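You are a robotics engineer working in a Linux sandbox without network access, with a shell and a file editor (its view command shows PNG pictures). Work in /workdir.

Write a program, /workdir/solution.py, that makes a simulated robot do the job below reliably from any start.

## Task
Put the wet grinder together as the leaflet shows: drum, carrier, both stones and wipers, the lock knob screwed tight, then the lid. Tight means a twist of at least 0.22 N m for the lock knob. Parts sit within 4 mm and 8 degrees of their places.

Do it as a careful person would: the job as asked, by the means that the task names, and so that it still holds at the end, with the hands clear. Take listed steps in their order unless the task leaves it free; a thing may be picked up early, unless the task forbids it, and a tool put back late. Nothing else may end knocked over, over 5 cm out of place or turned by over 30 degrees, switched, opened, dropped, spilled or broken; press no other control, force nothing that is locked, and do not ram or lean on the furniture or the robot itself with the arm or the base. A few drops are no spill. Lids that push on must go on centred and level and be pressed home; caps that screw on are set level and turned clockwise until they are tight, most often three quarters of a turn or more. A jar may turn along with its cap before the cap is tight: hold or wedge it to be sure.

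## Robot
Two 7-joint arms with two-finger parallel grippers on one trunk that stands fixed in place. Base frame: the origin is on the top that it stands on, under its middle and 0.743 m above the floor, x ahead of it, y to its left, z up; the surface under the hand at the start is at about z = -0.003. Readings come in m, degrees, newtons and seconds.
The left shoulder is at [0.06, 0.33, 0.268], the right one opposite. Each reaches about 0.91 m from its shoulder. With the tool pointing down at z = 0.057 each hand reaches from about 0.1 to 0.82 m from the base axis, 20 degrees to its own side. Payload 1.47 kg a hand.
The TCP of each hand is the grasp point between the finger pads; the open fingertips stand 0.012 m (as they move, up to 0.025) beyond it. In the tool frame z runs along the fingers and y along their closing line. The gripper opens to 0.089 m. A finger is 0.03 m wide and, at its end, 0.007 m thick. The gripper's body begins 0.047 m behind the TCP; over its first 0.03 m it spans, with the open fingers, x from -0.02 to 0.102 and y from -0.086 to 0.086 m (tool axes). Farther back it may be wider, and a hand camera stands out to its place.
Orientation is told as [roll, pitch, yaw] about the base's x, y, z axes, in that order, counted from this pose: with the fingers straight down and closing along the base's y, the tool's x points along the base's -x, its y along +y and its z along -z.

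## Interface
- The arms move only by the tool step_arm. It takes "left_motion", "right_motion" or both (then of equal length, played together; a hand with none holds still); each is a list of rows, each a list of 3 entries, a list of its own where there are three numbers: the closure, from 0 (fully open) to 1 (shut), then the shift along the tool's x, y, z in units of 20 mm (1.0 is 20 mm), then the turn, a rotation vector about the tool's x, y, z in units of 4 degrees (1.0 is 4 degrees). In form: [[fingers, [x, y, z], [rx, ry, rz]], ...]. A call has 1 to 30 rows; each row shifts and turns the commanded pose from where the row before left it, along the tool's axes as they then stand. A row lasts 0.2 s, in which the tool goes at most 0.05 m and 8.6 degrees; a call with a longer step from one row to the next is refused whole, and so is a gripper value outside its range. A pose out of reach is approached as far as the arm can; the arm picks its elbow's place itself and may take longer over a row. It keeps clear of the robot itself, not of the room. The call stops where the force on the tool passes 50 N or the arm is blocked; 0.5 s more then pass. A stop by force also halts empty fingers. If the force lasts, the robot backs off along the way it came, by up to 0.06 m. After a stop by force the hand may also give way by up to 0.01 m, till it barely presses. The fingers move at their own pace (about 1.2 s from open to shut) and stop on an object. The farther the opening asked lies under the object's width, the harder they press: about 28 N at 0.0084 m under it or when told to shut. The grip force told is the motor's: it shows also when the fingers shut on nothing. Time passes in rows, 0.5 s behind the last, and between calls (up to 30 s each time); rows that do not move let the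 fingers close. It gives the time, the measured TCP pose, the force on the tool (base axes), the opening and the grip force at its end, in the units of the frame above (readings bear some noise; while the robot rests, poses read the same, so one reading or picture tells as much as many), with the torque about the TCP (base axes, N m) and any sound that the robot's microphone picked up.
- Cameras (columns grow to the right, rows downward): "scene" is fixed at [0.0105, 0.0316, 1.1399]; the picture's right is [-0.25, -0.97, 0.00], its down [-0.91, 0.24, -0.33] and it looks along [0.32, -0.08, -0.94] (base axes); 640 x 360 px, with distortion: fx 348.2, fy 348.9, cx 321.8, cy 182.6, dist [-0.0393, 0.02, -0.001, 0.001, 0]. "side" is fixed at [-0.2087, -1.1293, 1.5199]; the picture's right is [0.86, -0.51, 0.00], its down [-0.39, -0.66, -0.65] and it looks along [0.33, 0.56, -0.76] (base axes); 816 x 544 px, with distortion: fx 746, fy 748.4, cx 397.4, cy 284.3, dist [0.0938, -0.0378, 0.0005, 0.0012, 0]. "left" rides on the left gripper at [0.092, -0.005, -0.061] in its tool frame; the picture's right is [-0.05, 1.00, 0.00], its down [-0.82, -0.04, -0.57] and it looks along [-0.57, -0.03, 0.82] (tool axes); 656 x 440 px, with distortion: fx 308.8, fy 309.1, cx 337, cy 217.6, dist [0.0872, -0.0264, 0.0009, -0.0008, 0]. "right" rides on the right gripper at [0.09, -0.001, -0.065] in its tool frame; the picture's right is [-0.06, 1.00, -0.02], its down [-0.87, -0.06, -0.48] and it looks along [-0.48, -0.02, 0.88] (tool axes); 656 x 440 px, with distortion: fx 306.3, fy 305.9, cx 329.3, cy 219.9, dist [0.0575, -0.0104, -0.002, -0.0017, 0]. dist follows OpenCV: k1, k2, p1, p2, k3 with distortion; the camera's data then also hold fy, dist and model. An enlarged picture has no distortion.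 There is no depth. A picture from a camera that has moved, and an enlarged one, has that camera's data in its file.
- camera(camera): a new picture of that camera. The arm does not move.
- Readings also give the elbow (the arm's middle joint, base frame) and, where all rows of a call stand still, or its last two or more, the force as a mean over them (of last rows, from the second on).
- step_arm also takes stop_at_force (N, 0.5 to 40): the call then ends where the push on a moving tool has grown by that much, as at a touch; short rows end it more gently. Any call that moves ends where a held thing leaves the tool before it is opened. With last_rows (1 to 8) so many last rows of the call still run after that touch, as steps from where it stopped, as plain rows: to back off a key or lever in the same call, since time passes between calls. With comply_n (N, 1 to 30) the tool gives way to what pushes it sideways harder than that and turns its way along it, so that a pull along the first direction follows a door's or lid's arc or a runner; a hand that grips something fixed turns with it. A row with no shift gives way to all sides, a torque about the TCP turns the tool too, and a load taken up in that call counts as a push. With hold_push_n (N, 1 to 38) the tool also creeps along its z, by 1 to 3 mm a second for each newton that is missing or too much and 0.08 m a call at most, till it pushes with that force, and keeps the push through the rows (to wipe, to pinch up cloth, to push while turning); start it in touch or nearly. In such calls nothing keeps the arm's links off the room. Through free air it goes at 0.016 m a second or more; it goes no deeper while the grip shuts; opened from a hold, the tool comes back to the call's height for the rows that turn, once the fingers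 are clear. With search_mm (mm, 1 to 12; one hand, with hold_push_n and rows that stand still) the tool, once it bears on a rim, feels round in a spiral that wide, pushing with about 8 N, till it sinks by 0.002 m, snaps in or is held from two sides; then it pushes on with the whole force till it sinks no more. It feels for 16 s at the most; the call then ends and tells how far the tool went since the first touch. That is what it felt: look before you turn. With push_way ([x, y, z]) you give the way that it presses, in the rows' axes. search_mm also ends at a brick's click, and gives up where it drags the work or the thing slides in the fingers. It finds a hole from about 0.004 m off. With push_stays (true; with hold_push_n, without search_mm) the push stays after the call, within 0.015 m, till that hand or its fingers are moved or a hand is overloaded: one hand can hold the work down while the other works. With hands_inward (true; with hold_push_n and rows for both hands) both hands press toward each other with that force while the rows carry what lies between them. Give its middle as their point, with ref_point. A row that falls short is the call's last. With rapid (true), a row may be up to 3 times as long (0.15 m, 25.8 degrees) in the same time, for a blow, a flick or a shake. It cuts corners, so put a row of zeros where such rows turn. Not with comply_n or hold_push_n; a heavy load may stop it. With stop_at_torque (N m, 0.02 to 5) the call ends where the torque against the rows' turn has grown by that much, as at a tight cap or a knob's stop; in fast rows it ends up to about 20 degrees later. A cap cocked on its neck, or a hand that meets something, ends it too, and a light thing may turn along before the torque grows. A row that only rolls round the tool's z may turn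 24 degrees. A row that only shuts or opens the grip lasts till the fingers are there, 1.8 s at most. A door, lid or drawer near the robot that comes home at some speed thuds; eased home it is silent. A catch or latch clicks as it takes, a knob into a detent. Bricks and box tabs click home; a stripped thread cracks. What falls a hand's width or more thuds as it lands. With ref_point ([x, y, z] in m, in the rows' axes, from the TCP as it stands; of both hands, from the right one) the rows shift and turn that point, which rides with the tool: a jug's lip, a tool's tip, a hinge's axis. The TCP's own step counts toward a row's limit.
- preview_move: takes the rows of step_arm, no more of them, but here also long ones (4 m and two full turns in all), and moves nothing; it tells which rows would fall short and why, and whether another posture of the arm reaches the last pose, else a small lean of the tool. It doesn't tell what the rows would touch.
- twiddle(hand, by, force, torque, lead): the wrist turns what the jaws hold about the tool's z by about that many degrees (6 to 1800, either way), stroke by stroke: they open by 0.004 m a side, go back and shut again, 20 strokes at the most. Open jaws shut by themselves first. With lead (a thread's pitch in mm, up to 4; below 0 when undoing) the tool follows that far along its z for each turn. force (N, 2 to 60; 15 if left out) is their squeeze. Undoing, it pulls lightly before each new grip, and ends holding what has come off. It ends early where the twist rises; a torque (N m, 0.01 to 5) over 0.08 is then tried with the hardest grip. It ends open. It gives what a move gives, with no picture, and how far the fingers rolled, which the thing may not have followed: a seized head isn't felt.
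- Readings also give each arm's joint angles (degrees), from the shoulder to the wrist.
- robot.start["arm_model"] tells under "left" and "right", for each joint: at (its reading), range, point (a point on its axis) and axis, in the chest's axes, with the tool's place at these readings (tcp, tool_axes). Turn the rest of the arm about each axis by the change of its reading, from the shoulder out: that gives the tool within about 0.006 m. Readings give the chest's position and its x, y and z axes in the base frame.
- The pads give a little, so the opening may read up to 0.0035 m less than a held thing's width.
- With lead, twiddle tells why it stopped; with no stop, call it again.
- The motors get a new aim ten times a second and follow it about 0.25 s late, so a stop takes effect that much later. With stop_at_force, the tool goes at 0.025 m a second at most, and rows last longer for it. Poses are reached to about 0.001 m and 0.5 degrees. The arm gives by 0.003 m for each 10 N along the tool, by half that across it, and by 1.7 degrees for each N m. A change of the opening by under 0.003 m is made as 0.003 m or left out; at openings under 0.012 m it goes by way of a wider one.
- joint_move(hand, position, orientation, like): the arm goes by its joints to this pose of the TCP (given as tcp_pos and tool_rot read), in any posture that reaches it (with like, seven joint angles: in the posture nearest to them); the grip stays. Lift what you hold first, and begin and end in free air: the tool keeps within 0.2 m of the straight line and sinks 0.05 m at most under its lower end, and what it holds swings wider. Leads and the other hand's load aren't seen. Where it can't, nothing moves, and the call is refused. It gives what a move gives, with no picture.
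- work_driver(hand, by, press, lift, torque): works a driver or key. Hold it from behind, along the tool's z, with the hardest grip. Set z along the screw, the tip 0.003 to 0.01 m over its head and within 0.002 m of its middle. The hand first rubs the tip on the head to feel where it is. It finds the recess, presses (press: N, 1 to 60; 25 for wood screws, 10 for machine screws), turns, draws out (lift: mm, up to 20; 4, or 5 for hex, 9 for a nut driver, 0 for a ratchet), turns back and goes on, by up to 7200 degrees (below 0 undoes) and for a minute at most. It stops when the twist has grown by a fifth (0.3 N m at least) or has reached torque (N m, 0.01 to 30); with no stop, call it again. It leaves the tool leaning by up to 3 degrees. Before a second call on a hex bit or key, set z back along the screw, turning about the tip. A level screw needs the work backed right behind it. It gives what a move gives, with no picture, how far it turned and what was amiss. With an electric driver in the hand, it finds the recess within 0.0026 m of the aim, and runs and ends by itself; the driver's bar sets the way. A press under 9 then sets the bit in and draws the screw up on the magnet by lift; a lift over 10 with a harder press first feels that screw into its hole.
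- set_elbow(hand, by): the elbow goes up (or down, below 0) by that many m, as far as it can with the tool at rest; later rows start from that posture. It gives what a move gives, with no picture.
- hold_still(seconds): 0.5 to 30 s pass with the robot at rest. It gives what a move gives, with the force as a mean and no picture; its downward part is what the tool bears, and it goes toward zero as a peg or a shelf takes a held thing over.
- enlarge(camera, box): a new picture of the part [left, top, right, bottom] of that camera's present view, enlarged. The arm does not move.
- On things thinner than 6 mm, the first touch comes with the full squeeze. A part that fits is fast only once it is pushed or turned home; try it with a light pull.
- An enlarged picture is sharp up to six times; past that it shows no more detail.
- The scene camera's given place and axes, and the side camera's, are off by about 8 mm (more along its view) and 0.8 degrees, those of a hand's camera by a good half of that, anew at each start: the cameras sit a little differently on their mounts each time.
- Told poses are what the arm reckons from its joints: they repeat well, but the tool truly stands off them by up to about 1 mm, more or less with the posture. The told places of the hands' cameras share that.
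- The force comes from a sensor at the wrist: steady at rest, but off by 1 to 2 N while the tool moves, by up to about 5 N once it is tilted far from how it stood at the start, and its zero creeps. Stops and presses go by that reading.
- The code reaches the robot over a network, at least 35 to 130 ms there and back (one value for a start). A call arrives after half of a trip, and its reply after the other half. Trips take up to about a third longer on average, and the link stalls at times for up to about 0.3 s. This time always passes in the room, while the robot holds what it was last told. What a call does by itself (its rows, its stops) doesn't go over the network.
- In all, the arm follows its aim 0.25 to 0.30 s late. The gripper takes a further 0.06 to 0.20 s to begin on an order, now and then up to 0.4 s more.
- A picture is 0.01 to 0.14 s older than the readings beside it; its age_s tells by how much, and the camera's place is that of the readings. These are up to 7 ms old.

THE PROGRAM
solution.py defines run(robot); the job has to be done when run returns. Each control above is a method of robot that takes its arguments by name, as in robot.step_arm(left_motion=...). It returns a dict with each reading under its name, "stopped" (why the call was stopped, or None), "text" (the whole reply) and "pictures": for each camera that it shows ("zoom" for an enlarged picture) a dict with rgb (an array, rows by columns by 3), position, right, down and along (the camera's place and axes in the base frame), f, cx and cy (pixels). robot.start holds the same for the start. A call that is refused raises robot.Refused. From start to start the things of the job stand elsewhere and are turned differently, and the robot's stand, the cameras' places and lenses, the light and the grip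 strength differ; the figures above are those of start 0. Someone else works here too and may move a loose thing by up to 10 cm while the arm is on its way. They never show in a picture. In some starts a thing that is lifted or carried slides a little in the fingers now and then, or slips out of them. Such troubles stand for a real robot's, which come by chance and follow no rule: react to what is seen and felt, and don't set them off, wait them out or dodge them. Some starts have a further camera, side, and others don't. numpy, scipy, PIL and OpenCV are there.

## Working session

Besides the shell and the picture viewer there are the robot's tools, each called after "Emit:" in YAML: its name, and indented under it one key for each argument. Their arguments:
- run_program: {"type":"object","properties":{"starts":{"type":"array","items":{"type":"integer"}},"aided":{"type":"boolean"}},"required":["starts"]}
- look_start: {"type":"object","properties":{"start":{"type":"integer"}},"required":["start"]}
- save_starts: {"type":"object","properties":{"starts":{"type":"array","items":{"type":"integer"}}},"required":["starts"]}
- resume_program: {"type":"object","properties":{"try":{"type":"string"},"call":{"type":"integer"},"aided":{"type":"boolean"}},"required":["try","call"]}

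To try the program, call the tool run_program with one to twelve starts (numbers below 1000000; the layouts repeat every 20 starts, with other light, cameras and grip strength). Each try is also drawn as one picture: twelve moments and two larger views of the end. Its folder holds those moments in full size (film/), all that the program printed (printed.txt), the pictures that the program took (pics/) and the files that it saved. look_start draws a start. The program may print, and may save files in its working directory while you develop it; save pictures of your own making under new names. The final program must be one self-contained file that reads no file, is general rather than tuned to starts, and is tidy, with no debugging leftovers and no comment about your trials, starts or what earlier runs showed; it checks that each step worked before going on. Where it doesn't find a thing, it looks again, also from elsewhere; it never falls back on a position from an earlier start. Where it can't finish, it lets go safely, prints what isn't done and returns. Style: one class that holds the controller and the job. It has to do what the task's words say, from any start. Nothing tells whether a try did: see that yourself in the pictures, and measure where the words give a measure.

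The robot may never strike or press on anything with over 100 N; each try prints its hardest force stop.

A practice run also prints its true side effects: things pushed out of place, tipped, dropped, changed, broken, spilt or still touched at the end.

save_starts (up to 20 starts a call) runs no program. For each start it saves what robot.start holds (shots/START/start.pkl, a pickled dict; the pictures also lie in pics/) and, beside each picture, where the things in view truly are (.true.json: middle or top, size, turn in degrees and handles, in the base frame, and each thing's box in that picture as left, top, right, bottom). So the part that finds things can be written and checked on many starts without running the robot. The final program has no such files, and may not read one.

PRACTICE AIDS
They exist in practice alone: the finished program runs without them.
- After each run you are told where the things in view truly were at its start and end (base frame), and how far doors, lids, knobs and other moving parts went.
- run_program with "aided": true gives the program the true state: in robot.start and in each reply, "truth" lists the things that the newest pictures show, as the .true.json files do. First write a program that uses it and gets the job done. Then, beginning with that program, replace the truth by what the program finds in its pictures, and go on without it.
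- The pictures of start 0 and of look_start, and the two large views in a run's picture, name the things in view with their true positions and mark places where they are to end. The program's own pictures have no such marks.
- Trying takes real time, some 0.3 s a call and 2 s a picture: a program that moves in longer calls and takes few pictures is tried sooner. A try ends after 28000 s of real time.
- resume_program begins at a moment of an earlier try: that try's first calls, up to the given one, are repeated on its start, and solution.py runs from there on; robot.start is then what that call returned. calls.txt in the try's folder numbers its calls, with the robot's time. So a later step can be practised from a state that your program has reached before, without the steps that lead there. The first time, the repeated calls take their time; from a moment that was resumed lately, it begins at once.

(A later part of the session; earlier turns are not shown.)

```bash
cd /workdir; sed -n 1270,1682p solution.py
```

```text
        return things[self.tries % len(things)], None

    def wall_grips(self, drum, over):
        """The tool poses, in the drum's frame, with which both hands can bring it over the shaft, or None."""
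        start, goal, ways = drum.pose[:3, 3], self.seats("drum")[0][:3, 3], []
        places = [start + 0.06 * UP, start, [*start[:2], over], [*goal[:2], over], goal]
        for yaw in range(-75, 76, 15):
            stops, grips = [pose(rot([0, 0, yaw]), place) for place in places], {}
            for hand, side in SIDES.items():
                options = []
                for flip, lean in product((0, 180), range(-45, 46, 15)):
                    pads = pose(facing(flip), self.mm(0, side * WALL.radius, WALL.height))
                    path = [stop @ pads @ turn(y=lean) @ shift(z=-0.012) for stop in stops]
                    options.append(Bag(cost=max(self.strain(hand, T) for T in path) + abs(lean) / 60, path=path))
                grips[hand] = next((option for option in cheapest(options)
                                    if all(self.room(hand, T, WALL.gap) > 0.002 for T in option.path)), None)
            if all(grips.values()):
                ways.append(Bag(cost=sum(grip.cost for grip in grips.values()) + abs(yaw) / 100,
                                paths={hand: grip.path for hand, grip in grips.items()}))
        for way in cheapest(ways):
            if self.previewed(way.paths):
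                return {hand: inv(drum.pose) @ path[1] for hand, path in way.paths.items()}
        return None

    # ------------------------------------------------------------ checking

    def measure(self, hand, thing, spread, points=None, frame=None):
        """Takes a thing's pose anew from a hand's picture; tells whether it is about where it was."""
        view = self.look(hand, self.corners(thing) if points is None else points)
        T, share = self.refine(thing, [view], thing.pose, spread, 5, frame)
        if share > 0.55:
            thing.pose = T
        return share > 0.55

    def holding(self, thing):
        return self.gap(thing.hand) > thing.hold.width / 2

    def measure_hold(self, thing):
        """Measures how a thing lies in the fingers; tells whether the picture agrees with any such hold."""
        if not self.holding(thing):
            raise self.lost(thing, "slipped out of the fingers")
        tool, view = self.tool(thing.hand), self.look(thing.hand, self.corners(thing))
        pads = shift(z=0.015)
        starts = [pads @ nudge([x, 0, z, 0, pitch, 0]) @ inv(pads) @ thing.pose
                  for x, z, pitch in product((0, -6, 6), (0, 7), (0, -12, 12))]
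        starts += [thing.pose @ turn(z=30)] * (thing.kind == "knob")
        best, most = None, 0
        for number, start in enumerate(starts):
            spread = [3, 0.3, 3, 0.5, 5, 5 if thing.kind == "knob" else 0.5]
            T, share = self.refine(thing, [view], tool @ start, spread, 5, pose(tool[:3, :3], (tool @ start)[:3, 3]))
            if share > most + (0.04 if number else 0):
                best, most = T, share
            if most > 0.8:
                break
        if most > 0.55:
            thing.pose = thing.hold.held = inv(tool) @ best
        return most > 0.55

    def feel_stone(self, hand, goal):
        """Whether the shut fingers find the top of a stone where it belongs."""
        self.grip(hand, 0)

        def over():
            return apply(self.tool(hand), hand_model(0).corners)[:, 2].min() - goal[2, 3] - self.mm(23.1)

        start = self.tool(hand)
        touched = self.move(hand, shift(z=-over() - 0.005) @ start, 0.002, stop_at_force=3)
        off = over()
        self.move(hand, start, 0.008)
        return bool(touched) and abs(off) < 0.0035

    # ------------------------------------------------------------ handling

    def confirm(self, hand, thing):
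        """A last look at a thing before it is taken."""
        standing = tilt(thing.kind, thing.pose) < 1
        if not self.measure(hand, thing, [3, 3, 0.4, 0.3, 0.3, 3] if standing else [3, 3, 1, 2, 2, 3]):
            raise self.lost(thing, "is no longer where it was")

    def find_flats(self, drum, hold):
        """Feels the drum's eight-sided tube from three sides and turns the pads to where it is narrowest."""
        phase = 0
        for yaw in (0, 15, -15):
            self.move(hold.hand, drum.pose @ turn(z=yaw) @ inv(hold.held))
            self.grip(hold.hand, 0)
            phase -= self.gap(hold.hand) * np.exp(8j * np.radians(yaw))
            self.grip(hold.hand, hold.gap)
        self.move(hold.hand, drum.pose @ turn(z=np.angle(phase, deg=True) / 8) @ inv(hold.held))

    def pick(self, thing, hold):
        hand = hold.hand
        self.grip(hand, hold.gap)
        self.travel(hand, self.hover(hold.tool))
        self.confirm(hand, thing)
        T = thing.pose @ inv(hold.held)
        self.settle(hand, self.hover(T))
        self.move(hand, T, 0.004, stop_at_force=5)
        if norm((self.tool(hand) - T)[:3, 3]) < 0.004:
            if thing.kind == "drum":
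                self.find_flats(thing, hold)
            self.grip(hand, 0)
            self.stay(hand, 2)
            thing.hand, thing.hold, thing.pose = hand, hold, inv(self.tool(hand)) @ thing.pose
            if abs(self.gap(hand) - hold.width) < 6.5 and self.measure_hold(thing):
                return
            self.grip(hand, hold.gap)
        self.forget(thing)
        self.move(hand, self.hover(self.tool(hand)), 0.008)
        raise RuntimeError(f"the fingers missed the {thing.kind}")

    def drag(self, thing):
        """Draws a thing that no hand can take over the table into the open, with the shut fingers on top of it."""
        corners, clutter = self.corners(thing), np.vstack([STAND.cloud, self.clutter(thing)])[:, :2]
        top = corners[corners[:, 2] > corners[:, 2].max() - 0.0015].mean(0)
        ways = [rot([0, 0, yaw])[:, 0] for yaw in range(0, 360, 15)]
        way = max(ways, key=lambda way: sum(norm(clutter - (top + way * far)[:2]).min() for far in (0.01, 0.03, 0.05)))
        hemmed = corners[:, 2].min() < self.table + 0.02 and norm(clutter - top[:2]).min() < 0.15
        options = []
        for hand, yaw, lean, aside in product(SIDES, range(0, 360, 30), (0, 15, 30), (0, 0.01)):
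            T = pose(facing(yaw, lean * np.cross(UP, way)), top + way * aside) @ shift(z=-fingertip(0) / 1000)
            if hemmed and abs(way @ T[:3, 1]) * aside < 0.003:
                options.append(Bag(cost=self.strain(hand, T) + lean / 15 + aside * 100, hand=hand, tool=T))
        for option in cheapest(options):
            hand, T = option.hand, option.tool
            steps = [shift(*way * far + UP * up) @ T for far in (0, 0.02, 0.04) for up in (0, 0.03, 0.06)]
            if all(self.room(hand, step, 0, thing) > 0.002 for step in steps) and self.visit(hand, shift(z=0.2) @ T):
                self.grip(hand, 0)
                self.move(hand, shift(z=0.03) @ T)
                self.move(hand, shift(z=-0.004) @ T, 0.002, stop_at_force=2)
                self.move(hand, shift(*way * 0.04) @ self.tool(hand), 0.003, hold_push_n=4, push_way=list(-T[2, :3]))
                self.move(hand, shift(z=0.06) @ self.tool(hand))
                break
        raise self.lost(thing, "could not be taken where it lay")

    def lift(self, thing):
        """Lifts a thing straight up or, where the arm is too cramped for that, back the way the hand came."""
        hand, start = thing.hand, self.tool(thing.hand)
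        stopped = self.move(hand, shift(z=0.04) @ start, 0.006, stop_at_force=30)
        if not stopped and self.tool(hand)[2, 3] < start[2, 3] + 0.035:
            stopped = self.move(hand, self.hover(self.tool(hand)), 0.006, stop_at_force=10)
        if stopped:
            self.stay(hand, 8)
        if not self.holding(thing):
            raise self.lost(thing, "slipped out of the fingers")
        if stopped:
            self.let_go(thing)
            raise RuntimeError(f"the {thing.kind} is caught")

    def lift_drum(self, drum):
        """Lifts the drum by its tube, but sets it back if it creeps in the fingers."""
        start, depth = self.tool(drum.hand), drum.pose[2, 3]
        self.drum_lifts += 1
        self.lift(drum)
        self.measure_hold(drum)
        if drum.pose[2, 3] > depth + 0.0018 and tilt("drum", drum.home) < 3 and self.tries < PATIENCE - 4:
            self.move(drum.hand, start, 0.003, stop_at_force=8)
            self.let_go(drum)
            raise RuntimeError("the drum creeps in the fingers")

    def heave(self, drum):
        """Carries the drum onto the shaft with both hands on its wall; if that fails, sets it back."""
        over = self.seats("drum")[0][2, 3] + self.mm(PLACES["drum"].entry) + 0.015
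        grips = self.wall_grips(drum, over)
        if grips is None:
            raise RuntimeError("the drum is out of reach for two hands")
        hand = min(SIDES, key=lambda arm: grips[arm][2, 2])
        for arm, go in ((OTHER[hand], self.travel), (hand, self.sweep)):
            self.grip(arm, WALL.gap)
            go(arm, shift(z=0.06) @ drum.pose @ grips[arm])
        self.confirm(hand, drum)
        for arm in SIDES:
            self.settle(arm, shift(z=0.06) @ drum.pose @ grips[arm])
        start, rise = drum.pose @ grips[hand], shift(z=over - drum.pose[2, 3])
        self.helper = inv(grips[hand]) @ grips[OTHER[hand]]
        drum.hand, drum.hold, drum.pose = hand, WALL, inv(grips[hand])
        try:
            if self.move(hand, start, 0.004, stop_at_force=5):
                raise RuntimeError("the fingers missed the drum")
            self.grip(hand, 0)
            self.stay(hand, 2)
            if any(abs(self.gap(arm) - WALL.width) > 4 for arm in SIDES):
                raise RuntimeError("the fingers missed the drum")
            if self.move(hand, rise @ start, 0.008) or not self.thread_drum(drum):
                self.move(hand, shift(*(start - self.tool(hand))[:2, 3]) @ self.tool(hand), 0.01, stop_at_force=15)
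                self.move(hand, start, 0.004, stop_at_force=5)
                raise RuntimeError("two hands did not get the drum onto the shaft")
        finally:
            self.let_go(drum)
            self.helper = None

    def thread_drum(self, drum):
        """Brings the drum over the shaft and feels round till it sinks; if it does not, lifts it clear again."""
        hand, goal, top = drum.hand, self.seats("drum")[0], self.tool(drum.hand)[2, 3]

        def level(z, aside=0j):
            T = self.seating("drum", drum.pose, goal, self.asked[hand])
            return shift(aside.real, aside.imag, z - T[2, 3]) @ T

        if self.move(hand, level(top), 0.01):
            return False
        views = [self.look(arm, self.corners(drum)) for arm in SIDES]
        T, share = self.refine(drum, views, self.where(drum), [2, 2, 2, 1, 1, 1], 5)
        if share < 0.55:
            return False
        drum.pose = inv(self.tool(hand)) @ T
        height, bottom = top, (goal @ inv(drum.pose))[2, 3]
        for step in range(16):
            aside = 0.0006 * np.sqrt(step) * np.exp(2.4j * step)
            self.move(hand, level(height, aside), 0.002)
            self.move(hand, level(bottom - 0.003, aside), 0.002, stop_at_force=4)
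            height = self.tool(hand)[2, 3] + 0.003
            if height < bottom + 0.008:
                return True
        self.move(hand, level(top), 0.005, stop_at_force=30)
        return False

    def let_go(self, thing):
        """Opens, draws back and forgets the thing, which may settle anyhow."""
        hand, thing.home = thing.hand, self.where(thing)
        self.forget(thing)
        self.grip(hand, thing.hold.gap)
        self.move(hand, self.hover(self.tool(hand)), 0.008)

    def set_down(self, thing):
        rest = self.reachable(thing, thing.hold, self.rests)
        T = rest.tool if rest else thing.hold.tool
        self.travel(thing.hand, shift(z=0.04) @ T)
        self.move(thing.hand, shift(z=-0.01) @ T, 0.003, stop_at_force=4)
        self.let_go(thing)

    def lower(self, thing, put, search):
        """One try at bringing a thing down into its place; gives the goal if it went in or left the fingers."""
        hand, kind, place = thing.hand, thing.kind, PLACES[thing.kind]
        if not self.measure_hold(thing):
            thing.hold.awkward = True
            raise RuntimeError(f"the {kind} has shifted in the fingers")
        host = self.fitted(place.host)[0]
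        if kind not in ("drum", "carrier"):
            host.pose = host.home
            thread = apply(host.pose @ sized(self.scale), MODELS["base"].solids[3]) if kind == "knob" else None
            self.measure(hand, host, WOBBLE[host.kind], thread, host.pose @ shift(z=self.mm(72)))
        goal = self.seats(kind)[put.seat] @ turn(z=put.yaw)
        T = self.seating(kind, thing.pose, goal, put.tool)
        lift = self.lowest(thing, thing.hold, T)
        if lift is None:
            thing.hold.awkward = self.tries > 2
            raise RuntimeError(f"the {kind} cannot be fitted as it is held")
        top, bottom = T[2, 3] + self.mm(place.entry) + 0.012, T[2, 3] + lift + self.mm(place.aims[0])

        def level(z):
            return shift(z=z - self.tool(hand)[2, 3]) @ self.tool(hand)

        def done():
            return not self.holding(thing) or self.tool(hand)[2, 3] - T[2, 3] < self.mm(place.taken)

        self.settle(hand, shift(z=top - T[2, 3]) @ T)
        self.move(hand, shift(z=bottom - T[2, 3]) @ T, 0.002, stop_at_force=6)
        if search and not done():
            self.stay(hand, 2, hold_push_n=8, search_mm=4, push_way=list(-self.tool(hand)[2, :3]))
            if not done():
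                self.move(hand, level(bottom), 0.002, stop_at_force=6)
            if done() and self.holding(thing) and host.kind == "base":
                goal = self.follow(thing, goal)
        if done():
            return goal
        self.move(hand, level(top), 0.005, stop_at_force=30)
        return None

    def follow(self, thing, goal):
        """Takes the grinder to stand where a part has felt its way onto the shaft; gives the new goal."""
        moved = shift(*(self.where(thing) - goal)[:2, 3])
        for other in self.things:
            if other.seat is not None:
                other.pose, other.home = moved @ other.pose, moved @ other.home
        return moved @ goal

    def tighten(self, knob):
        """Starts the knob on its thread, takes it at the full depth again and turns till it takes the full twist."""
        hand, slid = knob.hand, (knob.pose - inv(knob.hold.tool) @ knob.home)[2, 3]
        for by in (360, *[1800] * 8):
            reply = self.call("twiddle", hand=hand, by=by, lead=PITCH, torque=TORQUE)
            self.closure[hand], self.asked[hand] = max(0, 1 - self.gap(hand) / OPEN), self.tool(hand)
            if reply["stopped"]:
                return "rose to the torque" in reply["stopped"]
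            if by == 360 and slid > 0.002:
                self.move(hand, self.tool(hand) @ shift(z=slid), 0.002, stop_at_force=3)
        return False

    def release(self, hand, thing):
        """Opens as far as there is room, so that the fingers do not draw a fitted thing back up."""
        width, way = max(thing.hold.width, self.gap(hand)), [shift(z=up) @ self.tool(hand) for up in (0, 0.02, 0.04)]
        roomy = (more for more in (16, 8) if all(self.room(hand, step, width + more, thing) > 0.003 for step in way))
        self.grip(hand, width + next(roomy, 4))

    def secure(self, thing, seat, goal):
        """Screws or presses a thing home, lets go and checks that it sits."""
        hand, kind, fast = thing.hand, thing.kind, True
        gripped = self.holding(thing)
        if kind == "knob":
            fast = gripped and self.tighten(thing)
        elif kind == "lid" and self.where(thing)[2, 3] > goal[2, 3] + 0.0018:
            fast = gripped and not self.stay(hand, 8, hold_push_n=15)
        thing.pose, thing.home, thing.hand, thing.seat = goal, goal, None, seat
        if gripped:
            self.release(hand, thing)
        self.move(hand, shift(z=0.04) @ self.tool(hand), 0.005)
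        felt = kind == "stone" and self.feel_stone(hand, goal)
        self.move(hand, shift(z=0.04) @ self.tool(hand))
        self.grip(hand, OPEN)
        if kind == "knob":
            thing.pose = goal @ turn(z=heading((inv(goal) @ self.tool(hand))[:3, 0]))
        seen = self.measure(hand, thing, [2, 2, 2, 1, 1, 10 if kind == "knob" else 2])
        seen = felt if kind == "stone" else seen and self.sits(thing, goal)
        thing.pose = goal
        if not (fast and seen):
            raise self.lost(thing, "did not go home")

    def on_thread(self, thing):
        """Whether the thing is the knob and already sits on the shaft."""
        seat = self.seats("knob").get(0)
        off = (self.where(thing) - seat)[:3, 3]
        return thing.kind == "knob" and norm(off[:2]) < 0.003 and off[2] < self.mm(PLACES["knob"].taken)

    def install(self, kind):
        """Takes a part, unless one is held already, and fits it or sets it down so that it can be fitted.

        A drum that one hand has twice failed to carry is taken with both.
        """
        thing = next((thing for thing in self.things if thing.hand), None)
        if thing is None:
            loose = [thing for thing in self.loose() if thing.kind == kind]
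            if not loose:
                raise LookupError(f"not found: {', '.join(self.missing())}")
            if kind == "drum" and self.drum_lifts > 1 and tilt(kind, loose[0].pose) < 1:
                self.drum_lifts = 1
                return self.heave(loose[0])
            thing, hold = self.plan(loose)
            if hold is None:
                return self.drag(thing)
            self.pick(thing, hold)
            if kind == "knob" and self.on_thread(thing):
                return self.secure(thing, 0, self.seats(kind)[0])
            (self.lift_drum if kind == "drum" else self.lift)(thing)
        put = self.reachable(thing, thing.hold, self.puts)
        if put is None:
            return self.set_down(thing)
        self.travel(thing.hand, shift(z=self.mm(PLACES[thing.kind].entry) + 0.012) @ put.tool)
        for attempt in range(3):
            goal = self.lower(thing, put, attempt > 0 and thing.kind != "stone")
            if goal is not None:
                return self.secure(thing, put.seat, goal)
        thing.hold.awkward = True
        raise RuntimeError(f"the {thing.kind} does not go in")

    # ------------------------------------------------------------ the order of work

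    def to_do(self):
        return [kind for number, kind in enumerate(ORDER) if len(self.fitted(kind)) <= ORDER[:number].count(kind)]

    def take_stock(self):
        """After a mishap: opens empty hands a little and, unless a part is still held, forgets all loose ones."""
        for hand in SIDES:
            if self.closure[hand] == 1:
                self.stay(hand, 8)
                if self.load(hand) and not self.holding(self.load(hand)):
                    self.forget(self.load(hand))
                if not self.load(hand):
                    self.grip(hand, self.gap(hand) + 12)
        if not any(self.load(hand) for hand in SIDES):
            for thing in self.loose():
                self.forget(thing)

    def assemble(self):
        """Fits the parts in their order, trying again after a mishap."""
        fewest = len(ORDER)
        while self.to_do() and self.tries < PATIENCE:
            self.tries += 1
            try:
                self.survey()
                if self.to_do():
                    self.install(self.to_do()[0])
            except (RuntimeError, self.robot.Refused) as mishap:
                print(f"Trying again: {mishap}")
                self.take_stock()
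            if len(self.to_do()) < fewest:
                fewest, self.tries = len(self.to_do()), 0

    def put_away(self, hand):
        """Sets down what a hand still holds, on a free spot or else right below it, and parks the hand."""
        if self.load(hand):
            with suppress(RuntimeError, self.robot.Refused):
                self.set_down(self.load(hand))
        if self.load(hand):
            self.move(hand, shift(z=self.table - self.tool(hand)[2, 3]) @ self.tool(hand), 0.003, stop_at_force=4)
            self.let_go(self.load(hand))
        self.park(hand)

    def run(self):
        """Does the job; whatever happens, puts the hands away and tells the outcome."""
        try:
            self.assemble()
        except Exception as problem:
            print(f"Giving up: {problem}")
        for hand in SIDES:
            try:
                self.put_away(hand)
            except (RuntimeError, self.robot.Refused) as problem:
                print(f"The {hand} hand is not put away: {problem}")
        print(f"Not fitted: {', '.join(self.to_do())}" if self.to_do() else "The grinder is assembled.")


def run(robot):
    Grinder(robot).run()
```

Emit:
run_program:
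  starts: [500,501,502,503,504,505,506,507,508,509,510,511]

```text
start 500: the program ran to its end; ended at 877 s after 333 calls; force stops 0; side effects: none; picture: runs/052_start500/film.png
truly, at the start (base frame, m): wet grinder base middle [0.37, -0.07, 0.086], turned -80.0 degrees; grinder drum middle [0.46, 0.227, 0.05], turned -60.0 degrees; roller carrier middle [0.287, -0.352, 0.037], turned -77.0 degrees; roller stone middle [0.297, 0.224, 0.031], turned -173.0 degrees; roller stone middle [0.305, 0.142, 0.031], turned -168.0 degrees; batter wiper middle [0.283, 0.325, 0.05], turned 93.0 degrees; batter wiper middle [0.275, 0.287, 0.05], turned 102.0 degrees; grinder lid middle [0.531, -0.314, 0.02], turned -95.0 degrees; lock knob middle [0.345, -0.455, 0.008], turned -54.0 degrees; roller holder middle [0.286, 0.233, 0.015], turned -78.0 degrees; wet grinder leaflet middle [0.76, -0.327, 0.122], turned -79.0 degrees
truly, at the end (base frame, m): wet grinder base middle [0.37, -0.07, 0.086], turned -80.0 degrees; grinder drum middle [0.314, -0.081, 0.122], turned -83.0 degrees; roller carrier middle [0.315, -0.08, 0.123], turned -80.0 degrees; roller stone middle [0.322, -0.124, 0.103], turned 101.0 degrees; roller stone middle [0.307, -0.038, 0.103], turned 101.0 degrees; batter wiper middle [0.258, -0.09, 0.125], turned 100.0 degrees; batter wiper middle [0.372, -0.07, 0.125], turned 100.0 degrees; grinder lid middle [0.314, -0.081, 0.192], turned -145.0 degrees; lock knob middle [0.314, -0.08, 0.174], turned 146.0 degrees
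The grinder is assembled.

start 501: the program ran to its end; ended at 887 s after 338 calls; force stops 0; side effects: none; picture: runs/052_start501/film.png
truly, at the start (base frame, m): wet grinder base middle [0.439, 0.082, 0.088], turned -91.0 degrees; grinder drum middle [0.487, 0.317, 0.048], turned -107.0 degrees; roller carrier middle [0.279, -0.202, 0.034], turned -85.0 degrees; roller stone middle [0.209, 0.309, 0.027], turned 178.0 degrees; roller stone middle [0.207, 0.219, 0.027], turned 178.0 degrees; batter wiper middle [0.213, 0.434, 0.048], turned -92.0 degrees; batter wiper middle [0.212, 0.381, 0.048], turned 88.0 degrees; grinder lid middle [0.484, -0.262, 0.015], turned -104.0 degrees; lock knob middle [0.261, -0.321, 0.002], turned -104.0 degrees; roller holder middle [0.21, 0.321, 0.01], turned -92.0 degrees
truly, at the end (base frame, m): wet grinder base middle [0.439, 0.082, 0.088], turned -91.0 degrees; grinder drum middle [0.377, 0.082, 0.127], turned -140.0 degrees; roller carrier middle [0.378, 0.083, 0.128], turned -91.0 degrees; roller stone middle [0.379, 0.131, 0.107], turned 89.0 degrees; roller stone middle [0.377, 0.037, 0.107], turned -91.0 degrees; batter wiper middle [0.314, 0.084, 0.131], turned -92.0 degrees; batter wiper middle [0.441, 0.081, 0.131], turned 89.0 degrees; grinder lid middle [0.378, 0.082, 0.204], turned -135.0 degrees; lock knob middle [0.377, 0.083, 0.184], turned 142.0 degrees
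The grinder is assembled.

start 502: the program ran to its end; ended at 1157 s after 471 calls; force stops 0; side effects: none; picture: runs/052_start502/film.png
truly, at the start (base frame, m): wet grinder base middle [0.356, 0.013, 0.086], turned -74.0 degrees; grinder drum middle [0.468, 0.276, 0.049], turned -53.0 degrees; roller carrier middle [0.26, -0.244, 0.035], turned -76.0 degrees; roller stone middle [0.261, 0.285, 0.029], turned 10.0 degrees; roller stone middle [0.28, 0.202, 0.029], turned -168.0 degrees; batter wiper middle [0.227, 0.418, 0.048], turned 89.0 degrees; batter wiper middle [0.246, 0.353, 0.048], turned -76.0 degrees; grinder lid middle [0.508, -0.357, 0.017], turned -95.0 degrees; lock knob middle [0.252, -0.39, 0.004], turned -87.0 degrees; roller holder middle [0.259, 0.296, 0.012], turned -78.0 degrees
truly, at the end (base frame, m): wet grinder base middle [0.356, 0.013, 0.086], turned -74.0 degrees; grinder drum middle [0.3, -0.004, 0.124], turned -38.0 degrees; roller carrier middle [0.299, -0.005, 0.125], turned -75.0 degrees; roller stone middle [0.288, 0.041, 0.105], turned -75.0 degrees; roller stone middle [0.311, -0.047, 0.105], turned 105.0 degrees; batter wiper middle [0.358, 0.011, 0.128], turned 105.0 degrees; batter wiper middle [0.24, -0.02, 0.128], turned -75.0 degrees; grinder lid middle [0.3, -0.004, 0.198], turned -80.0 degrees; lock knob middle [0.299, -0.004, 0.179], turned 120.0 degrees
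Trying again: stopped in row 8 (right hand): the held thing left the tool; the commanded pose is now the measured one
Trying again: the stone slipped out of the fingers
The grinder is assembled.

start 503: the program ran to its end; ended at 875 s after 329 calls; force stops 0; side effects: none; picture: runs/052_start503/film.png
truly, at the start (base frame, m): wet grinder base middle [0.42, 0.089, 0.091], turned -98.0 degrees; grinder drum middle [0.532, 0.357, 0.052], turned -111.0 degrees; roller carrier middle [0.204, -0.152, 0.038], turned -84.0 degrees; roller stone middle [0.341, 0.409, 0.032], turned 169.0 degrees; roller stone middle [0.324, 0.323, 0.032], turned 169.0 degrees; batter wiper middle [0.349, 0.514, 0.052], turned 88.0 degrees; batter wiper middle [0.355, 0.479, 0.052], turned 79.0 degrees; grinder lid middle [0.444, -0.285, 0.02], turned -103.0 degrees; lock knob middle [0.219, -0.295, 0.007], turned -102.0 degrees; roller holder middle [0.343, 0.421, 0.015], turned -101.0 degrees
truly, at the end (base frame, m): wet grinder base middle [0.42, 0.089, 0.091], turned -98.0 degrees; grinder drum middle [0.36, 0.097, 0.13], turned -121.0 degrees; roller carrier middle [0.359, 0.098, 0.131], turned 82.0 degrees; roller stone middle [0.367, 0.145, 0.11], turned 82.0 degrees; roller stone middle [0.352, 0.048, 0.11], turned 82.0 degrees; batter wiper middle [0.422, 0.089, 0.134], turned 83.0 degrees; batter wiper middle [0.298, 0.106, 0.134], turned 82.0 degrees; grinder lid middle [0.361, 0.098, 0.205], turned -80.0 degrees; lock knob middle [0.359, 0.098, 0.186], turned 90.0 degrees; roller holder middle [0.343, 0.42, 0.015], turned -101.0 degrees
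The grinder is assembled.

start 504: the program ran to its end; ended at 840 s after 328 calls; force stops 0; side effects: none; picture: runs/052_start504/film.png
truly, at the start (base frame, m): wet grinder base middle [0.394, 0.071, 0.09], turned -113.0 degrees; grinder drum middle [0.549, 0.268, 0.05], turned -81.0 degrees; roller carrier middle [0.198, -0.15, 0.035], turned -86.0 degrees; roller stone middle [0.379, 0.358, 0.028], turned 145.0 degrees; roller stone middle [0.327, 0.284, 0.028], turned 145.0 degrees; batter wiper middle [0.453, 0.463, 0.049], turned 55.0 degrees; batter wiper middle [0.419, 0.438, 0.049], turned 58.0 degrees; grinder lid middle [0.403, -0.244, 0.016], turned -101.0 degrees; lock knob middle [0.218, -0.292, 0.003], turned -112.0 degrees; roller holder middle [0.386, 0.369, 0.011], turned -125.0 degrees; wet grinder leaflet middle [0.648, -0.344, 0.115], turned -102.0 degrees
truly, at the end (base frame, m): wet grinder base middle [0.394, 0.071, 0.09], turned -113.0 degrees; grinder drum middle [0.335, 0.095, 0.13], turned -71.0 degrees; roller carrier middle [0.335, 0.096, 0.131], turned 67.0 degrees; roller stone middle [0.354, 0.141, 0.109], turned 67.0 degrees; roller stone middle [0.314, 0.048, 0.109], turned 67.0 degrees; batter wiper middle [0.394, 0.07, 0.134], turned 67.0 degrees; batter wiper middle [0.276, 0.121, 0.134], turned 66.0 degrees; grinder lid middle [0.336, 0.096, 0.208], turned -64.0 degrees; lock knob middle [0.335, 0.096, 0.188], turned -27.0 degrees
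The grinder is assembled.

start 505: the program ran to its end; ended at 1220 s after 510 calls; force stops 0; side effects: none; picture: runs/052_start505/film.png
truly, at the start (base frame, m): wet grinder base middle [0.442, 0.048, 0.088], turned -65.0 degrees; grinder drum middle [0.387, 0.36, 0.05], turned -61.0 degrees; roller carrier middle [0.322, -0.233, 0.037], turned -65.0 degrees; roller stone middle [0.204, 0.249, 0.031], turned -168.0 degrees; roller stone middle [0.229, 0.167, 0.031], turned -172.0 degrees; batter wiper middle [0.18, 0.365, 0.05], turned 102.0 degrees; batter wiper middle [0.185, 0.333, 0.05], turned 89.0 degrees; grinder lid middle [0.522, -0.202, 0.019], turned -86.0 degrees; lock knob middle [0.411, -0.334, 0.007], turned -72.0 degrees; roller holder middle [0.202, 0.26, 0.015], turned -78.0 degrees; wet grinder leaflet middle [0.794, -0.287, 0.126], turned -78.0 degrees
truly, at the end (base frame, m): wet grinder base middle [0.44, 0.049, 0.088], turned -66.0 degrees; grinder drum middle [0.387, 0.024, 0.125], turned -42.0 degrees; roller carrier middle [0.386, 0.024, 0.126], turned -65.0 degrees; roller stone middle [0.367, 0.064, 0.106], turned 115.0 degrees; roller stone middle [0.406, -0.019, 0.106], turned 114.0 degrees; batter wiper middle [0.44, 0.05, 0.129], turned -65.0 degrees; batter wiper middle [0.331, -0.002, 0.129], turned -66.0 degrees; grinder lid middle [0.388, 0.025, 0.198], turned -179.0 degrees; lock knob middle [0.386, 0.025, 0.179], turned -103.0 degrees
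Trying again: the fingers missed the drum
Trying again: the fingers missed the carrier
The grinder is assembled.

start 506: the program ran to its end; ended at 1287 s after 497 calls; force stops 0; side effects: none; picture: runs/052_start506/film.png
truly, at the start (base frame, m): wet grinder base middle [0.405, 0.02, 0.084], turned -99.0 degrees; grinder drum middle [0.515, 0.226, 0.048], turned -100.0 degrees; roller carrier middle [0.253, -0.214, 0.035], turned -98.0 degrees; roller stone middle [0.303, 0.275, 0.028], turned 171.0 degrees; roller stone middle [0.29, 0.194, 0.028], turned 171.0 degrees; batter wiper middle [0.321, 0.391, 0.047], turned 81.0 degrees; batter wiper middle [0.313, 0.342, 0.047], turned 81.0 degrees; grinder lid middle [0.359, -0.442, 0.017], turned -99.0 degrees; lock knob middle [0.186, -0.34, 0.005], turned -85.0 degrees; roller holder middle [0.304, 0.287, 0.012], turned -99.0 degrees; wet grinder leaflet middle [0.639, -0.478, 0.127], turned -104.0 degrees
truly, at the end (base frame, m): wet grinder base middle [0.405, 0.02, 0.084], turned -99.0 degrees; grinder drum middle [0.348, 0.028, 0.121], turned -110.0 degrees; roller carrier middle [0.348, 0.028, 0.122], turned -98.0 degrees; roller stone middle [0.355, 0.074, 0.102], turned -98.0 degrees; roller stone middle [0.342, -0.016, 0.102], turned 82.0 degrees; batter wiper middle [0.407, 0.02, 0.124], turned 82.0 degrees; batter wiper middle [0.289, 0.037, 0.124], turned 82.0 degrees; grinder lid middle [0.348, 0.029, 0.192], turned 9.0 degrees; lock knob middle [0.347, 0.029, 0.174], turned -15.0 degrees
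Trying again: stopped in row 4 (left hand): the held thing left the tool; the commanded pose is now the measured one
Trying again: the stone is no longer where it was
The grinder is assembled.

start 507: the program ran to its end; ended at 1167 s after 430 calls; force stops 0; side effects: none; picture: runs/052_start507/film.png
truly, at the start (base frame, m): wet grinder base middle [0.424, -0.251, 0.093], turned -92.0 degrees; grinder drum middle [0.425, 0.011, 0.052], turned -101.0 degrees; roller carrier middle [0.39, -0.489, 0.038], turned -61.0 degrees; roller stone middle [0.178, 0.037, 0.031], turned -169.0 degrees; roller stone middle [0.195, -0.053, 0.032], turned -172.0 degrees; batter wiper middle [0.141, 0.14, 0.052], turned 103.0 degrees; batter wiper middle [0.164, 0.11, 0.052], turned -82.0 degrees; grinder lid middle [0.582, -0.545, 0.019], turned -82.0 degrees; lock knob middle [0.386, -0.665, 0.005], turned -73.0 degrees; roller holder middle [0.176, 0.049, 0.013], turned -79.0 degrees; wet grinder leaflet middle [0.812, -0.544, 0.124], turned -75.0 degrees
truly, at the end (base frame, m): wet grinder base middle [0.424, -0.251, 0.093], turned -92.0 degrees; grinder drum middle [0.362, -0.25, 0.133], turned -71.0 degrees; roller carrier middle [0.361, -0.249, 0.134], turned -92.0 degrees; roller stone middle [0.358, -0.299, 0.112], turned -92.0 degrees; roller stone middle [0.363, -0.197, 0.112], turned -92.0 degrees; batter wiper middle [0.296, -0.247, 0.137], turned -92.0 degrees; batter wiper middle [0.425, -0.252, 0.137], turned -93.0 degrees; grinder lid middle [0.362, -0.25, 0.211], turned 65.0 degrees; lock knob middle [0.361, -0.249, 0.192], turned -10.0 degrees
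The grinder is assembled.

start 508: the program ran to its end; ended at 936 s after 360 calls; force stops 0; side effects: none; picture: runs/052_start508/film.png
truly, at the start (base frame, m): wet grinder base middle [0.497, -0.218, 0.088], turned -72.0 degrees; grinder drum middle [0.492, 0.061, 0.049], turned -74.0 degrees; roller carrier middle [0.374, -0.542, 0.035], turned -74.0 degrees; roller stone middle [0.21, 0.031, 0.028], turned -166.0 degrees; roller stone middle [0.231, -0.055, 0.028], turned -166.0 degrees; batter wiper middle [0.161, 0.162, 0.048], turned 100.0 degrees; batter wiper middle [0.167, 0.112, 0.048], turned 120.0 degrees; grinder lid middle [0.588, -0.538, 0.016], turned -66.0 degrees; lock knob middle [0.461, -0.655, 0.003], turned -55.0 degrees; roller holder middle [0.207, 0.043, 0.011], turned -76.0 degrees
truly, at the end (base frame, m): wet grinder base middle [0.497, -0.218, 0.088], turned -72.0 degrees; grinder drum middle [0.439, -0.237, 0.128], turned -54.0 degrees; roller carrier middle [0.438, -0.238, 0.129], turned -72.0 degrees; roller stone middle [0.422, -0.192, 0.107], turned -72.0 degrees; roller stone middle [0.453, -0.283, 0.107], turned 108.0 degrees; batter wiper middle [0.378, -0.258, 0.132], turned -72.0 degrees; batter wiper middle [0.498, -0.218, 0.132], turned 109.0 degrees; grinder lid middle [0.439, -0.237, 0.205], turned 101.0 degrees; lock knob middle [0.438, -0.237, 0.185], turned 1.0 degrees
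The grinder is assembled.

start 509: the program ran to its end; ended at 871 s after 335 calls; force stops 0; side effects: none; picture: runs/052_start509/film.png
truly, at the start (base frame, m): wet grinder base middle [0.363, 0.052, 0.092], turned -115.0 degrees; grinder drum middle [0.55, 0.273, 0.051], turned -93.0 degrees; roller carrier middle [0.223, -0.173, 0.037], turned -104.0 degrees; roller stone middle [0.317, 0.364, 0.03], turned -174.0 degrees; roller stone middle [0.327, 0.273, 0.03], turned -174.0 degrees; batter wiper middle [0.289, 0.507, 0.051], turned 99.0 degrees; batter wiper middle [0.29, 0.459, 0.051], turned 94.0 degrees; grinder lid middle [0.402, -0.285, 0.017], turned -106.0 degrees; lock knob middle [0.207, -0.327, 0.004], turned -73.0 degrees; roller holder middle [0.316, 0.377, 0.012], turned -84.0 degrees
truly, at the end (base frame, m): wet grinder base middle [0.363, 0.052, 0.092], turned -115.0 degrees; grinder drum middle [0.305, 0.078, 0.133], turned -92.0 degrees; roller carrier middle [0.305, 0.078, 0.134], turned 64.0 degrees; roller stone middle [0.283, 0.032, 0.111], turned 65.0 degrees; roller stone middle [0.327, 0.123, 0.111], turned 64.0 degrees; batter wiper middle [0.246, 0.107, 0.136], turned 64.0 degrees; batter wiper middle [0.363, 0.05, 0.136], turned 65.0 degrees; grinder lid middle [0.305, 0.079, 0.211], turned -42.0 degrees; lock knob middle [0.305, 0.079, 0.192], turned -72.0 degrees; roller holder middle [0.316, 0.377, 0.012], turned -84.0 degrees
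The grinder is assembled.

start 510: the program ran to its end; ended at 900 s after 344 calls; force stops 0; side effects: none; picture: runs/052_start510/film.png
truly, at the start (base frame, m): wet grinder base middle [0.396, -0.164, 0.088], turned -114.0 degrees; grinder drum middle [0.469, 0.164, 0.052], turned -133.0 degrees; roller carrier middle [0.282, -0.417, 0.038], turned -85.0 degrees; roller stone middle [0.172, 0.147, 0.032], turned 172.0 degrees; roller stone middle [0.16, 0.065, 0.032], turned 172.0 degrees; batter wiper middle [0.188, 0.264, 0.051], turned 82.0 degrees; batter wiper middle [0.181, 0.232, 0.051], turned 71.0 degrees; grinder lid middle [0.472, -0.409, 0.021], turned -92.0 degrees; lock knob middle [0.262, -0.584, 0.009], turned -90.0 degrees; wet grinder leaflet middle [0.71, -0.446, 0.132], turned -89.0 degrees; roller holder middle [0.173, 0.159, 0.016], turned -98.0 degrees
truly, at the end (base frame, m): wet grinder base middle [0.396, -0.164, 0.088], turned -114.0 degrees; grinder drum middle [0.342, -0.141, 0.126], turned -159.0 degrees; roller carrier middle [0.342, -0.142, 0.127], turned -115.0 degrees; roller stone middle [0.322, -0.183, 0.106], turned 65.0 degrees; roller stone middle [0.36, -0.1, 0.106], turned -115.0 degrees; batter wiper middle [0.288, -0.117, 0.129], turned -115.0 degrees; batter wiper middle [0.395, -0.167, 0.129], turned -115.0 degrees; grinder lid middle [0.342, -0.142, 0.197], turned -114.0 degrees; lock knob middle [0.342, -0.141, 0.179], turned -180.0 degrees
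The grinder is assembled.

start 511: the program ran to its end; ended at 874 s after 354 calls; force stops 0; side effects: none; picture: runs/052_start511/film.png
truly, at the start (base frame, m): wet grinder base middle [0.43, 0.012, 0.095], turned -90.0 degrees; grinder drum middle [0.539, 0.278, 0.056], turned -90.0 degrees; roller carrier middle [0.269, -0.214, 0.042], turned -91.0 degrees; roller stone middle [0.383, 0.288, 0.036], turned 179.0 degrees; roller stone middle [0.382, 0.2, 0.036], turned 179.0 degrees; batter wiper middle [0.4, 0.396, 0.056], turned 73.0 degrees; batter wiper middle [0.385, 0.36, 0.056], turned 89.0 degrees; grinder lid middle [0.425, -0.358, 0.024], turned -93.0 degrees; lock knob middle [0.185, -0.332, 0.011], turned -89.0 degrees; roller holder middle [0.384, 0.3, 0.019], turned -91.0 degrees
truly, at the end (base frame, m): wet grinder base middle [0.43, 0.012, 0.095], turned -90.0 degrees; grinder drum middle [0.369, 0.011, 0.134], turned -120.0 degrees; roller carrier middle [0.369, 0.012, 0.135], turned -89.0 degrees; roller stone middle [0.37, -0.036, 0.114], turned 91.0 degrees; roller stone middle [0.368, 0.061, 0.114], turned 90.0 degrees; batter wiper middle [0.431, 0.012, 0.138], turned 90.0 degrees; batter wiper middle [0.306, 0.011, 0.138], turned 91.0 degrees; grinder lid middle [0.369, 0.012, 0.21], turned -64.0 degrees; lock knob middle [0.368, 0.012, 0.191], turned 86.0 degrees
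The grinder is assembled.
```

```bash
cd /workdir; ls runs/052_start505 runs/052_start505/film; grep -n -i "twiddle" runs/052_start50[0-9]/calls.txt runs/052_start51[01]/calls.txt | cut -c1-260
```

```text
runs/052_start505:
calls.txt
film
film.png
pics
printed.txt
solution.py

runs/052_start505/film:
00_0s.png
01_30s.png
02_83s.png
03_128s.png
04_187s.png
05_243s.png
06_347s.png
07_441s.png
08_642s.png
09_797s.png
10_1108s.png
11_1220s.png
runs/052_start500/calls.txt:302:302 661.7 s twiddle
runs/052_start500/calls.txt:303:303 726.7 s twiddle
runs/052_start500/calls.txt:304:304 792.0 s twiddle
runs/052_start500/calls.txt:305:305 828.0 s twiddle
runs/052_start501/calls.txt:307:307 695.5 s twiddle
runs/052_start501/calls.txt:308:308 762.2 s twiddle
runs/052_start501/calls.txt:309:309 833.8 s twiddle
runs/052_start502/calls.txt:440:440 979.1 s twiddle
runs/052_start502/calls.txt:441:441 1046.5 s twiddle
runs/052_start502/calls.txt:442:442 1104.8 s twiddle
runs/052_start503/calls.txt:294:294 649.2 s twiddle
runs/052_start503/calls.txt:295:295 715.4 s twiddle
runs/052_start503/calls.txt:296:296 779.6 s twiddle
runs/052_start503/calls.txt:297:297 814.0 s twiddle
runs/052_start504/calls.txt:294:294 622.2 s twiddle
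runs/052_start504/calls.txt:295:295 687.0 s twiddle
runs/052_start504/calls.txt:296:296 752.7 s twiddle
runs/052_start504/calls.txt:297:297 777.9 s twiddle
runs/052_start505/calls.txt:479:479 1043.2 s twiddle
runs/052_start505/calls.txt:480:480 1107.6 s twiddle
runs/052_start505/calls.txt:481:481 1168.0 s twiddle
runs/052_start506/calls.txt:462:462 1069.3 s twiddle
runs/052_start506/calls.txt:463:463 1136.2 s twiddle
runs/052_start506/calls.txt:464:464 1200.7 s twiddle
runs/052_start506/calls.txt:465:465 1224.2 s twiddle
runs/052_start507/calls.txt:396:396 892.5 s twiddle
runs/052_start507/calls.txt:397:397 965.4 s twiddle
runs/052_start507/calls.txt:398:398 1035.6 s twiddle
runs/052_start507/calls.txt:399:399 1110.2 s twiddle
runs/052_start508/calls.txt:328:328 743.6 s twiddle
runs/052_start508/calls.txt:329:329 808.8 s twiddle
runs/052_start508/calls.txt:330:330 880.7 s twiddle
runs/052_start509/calls.txt:300:300 651.9 s twiddle
runs/052_start509/calls.txt:301:301 720.6 s twiddle
runs/052_start509/calls.txt:302:302 786.6 s twiddle
runs/052_start509/calls.txt:303:303 811.2 s twiddle
runs/052_start510/calls.txt:312:312 695.0 s twiddle
runs/052_start510/calls.txt:313:313 759.9 s twiddle
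runs/052_start510/calls.txt:314:314 824.1 s twiddle
runs/052_start510/calls.txt:315:315 849.1 s twiddle
runs/052_start511/calls.txt:321:321 691.9 s twiddle
runs/052_start511/calls.txt:322:322 760.1 s twiddle
runs/052_start511/calls.txt:323:323 820.9 s twiddle
```

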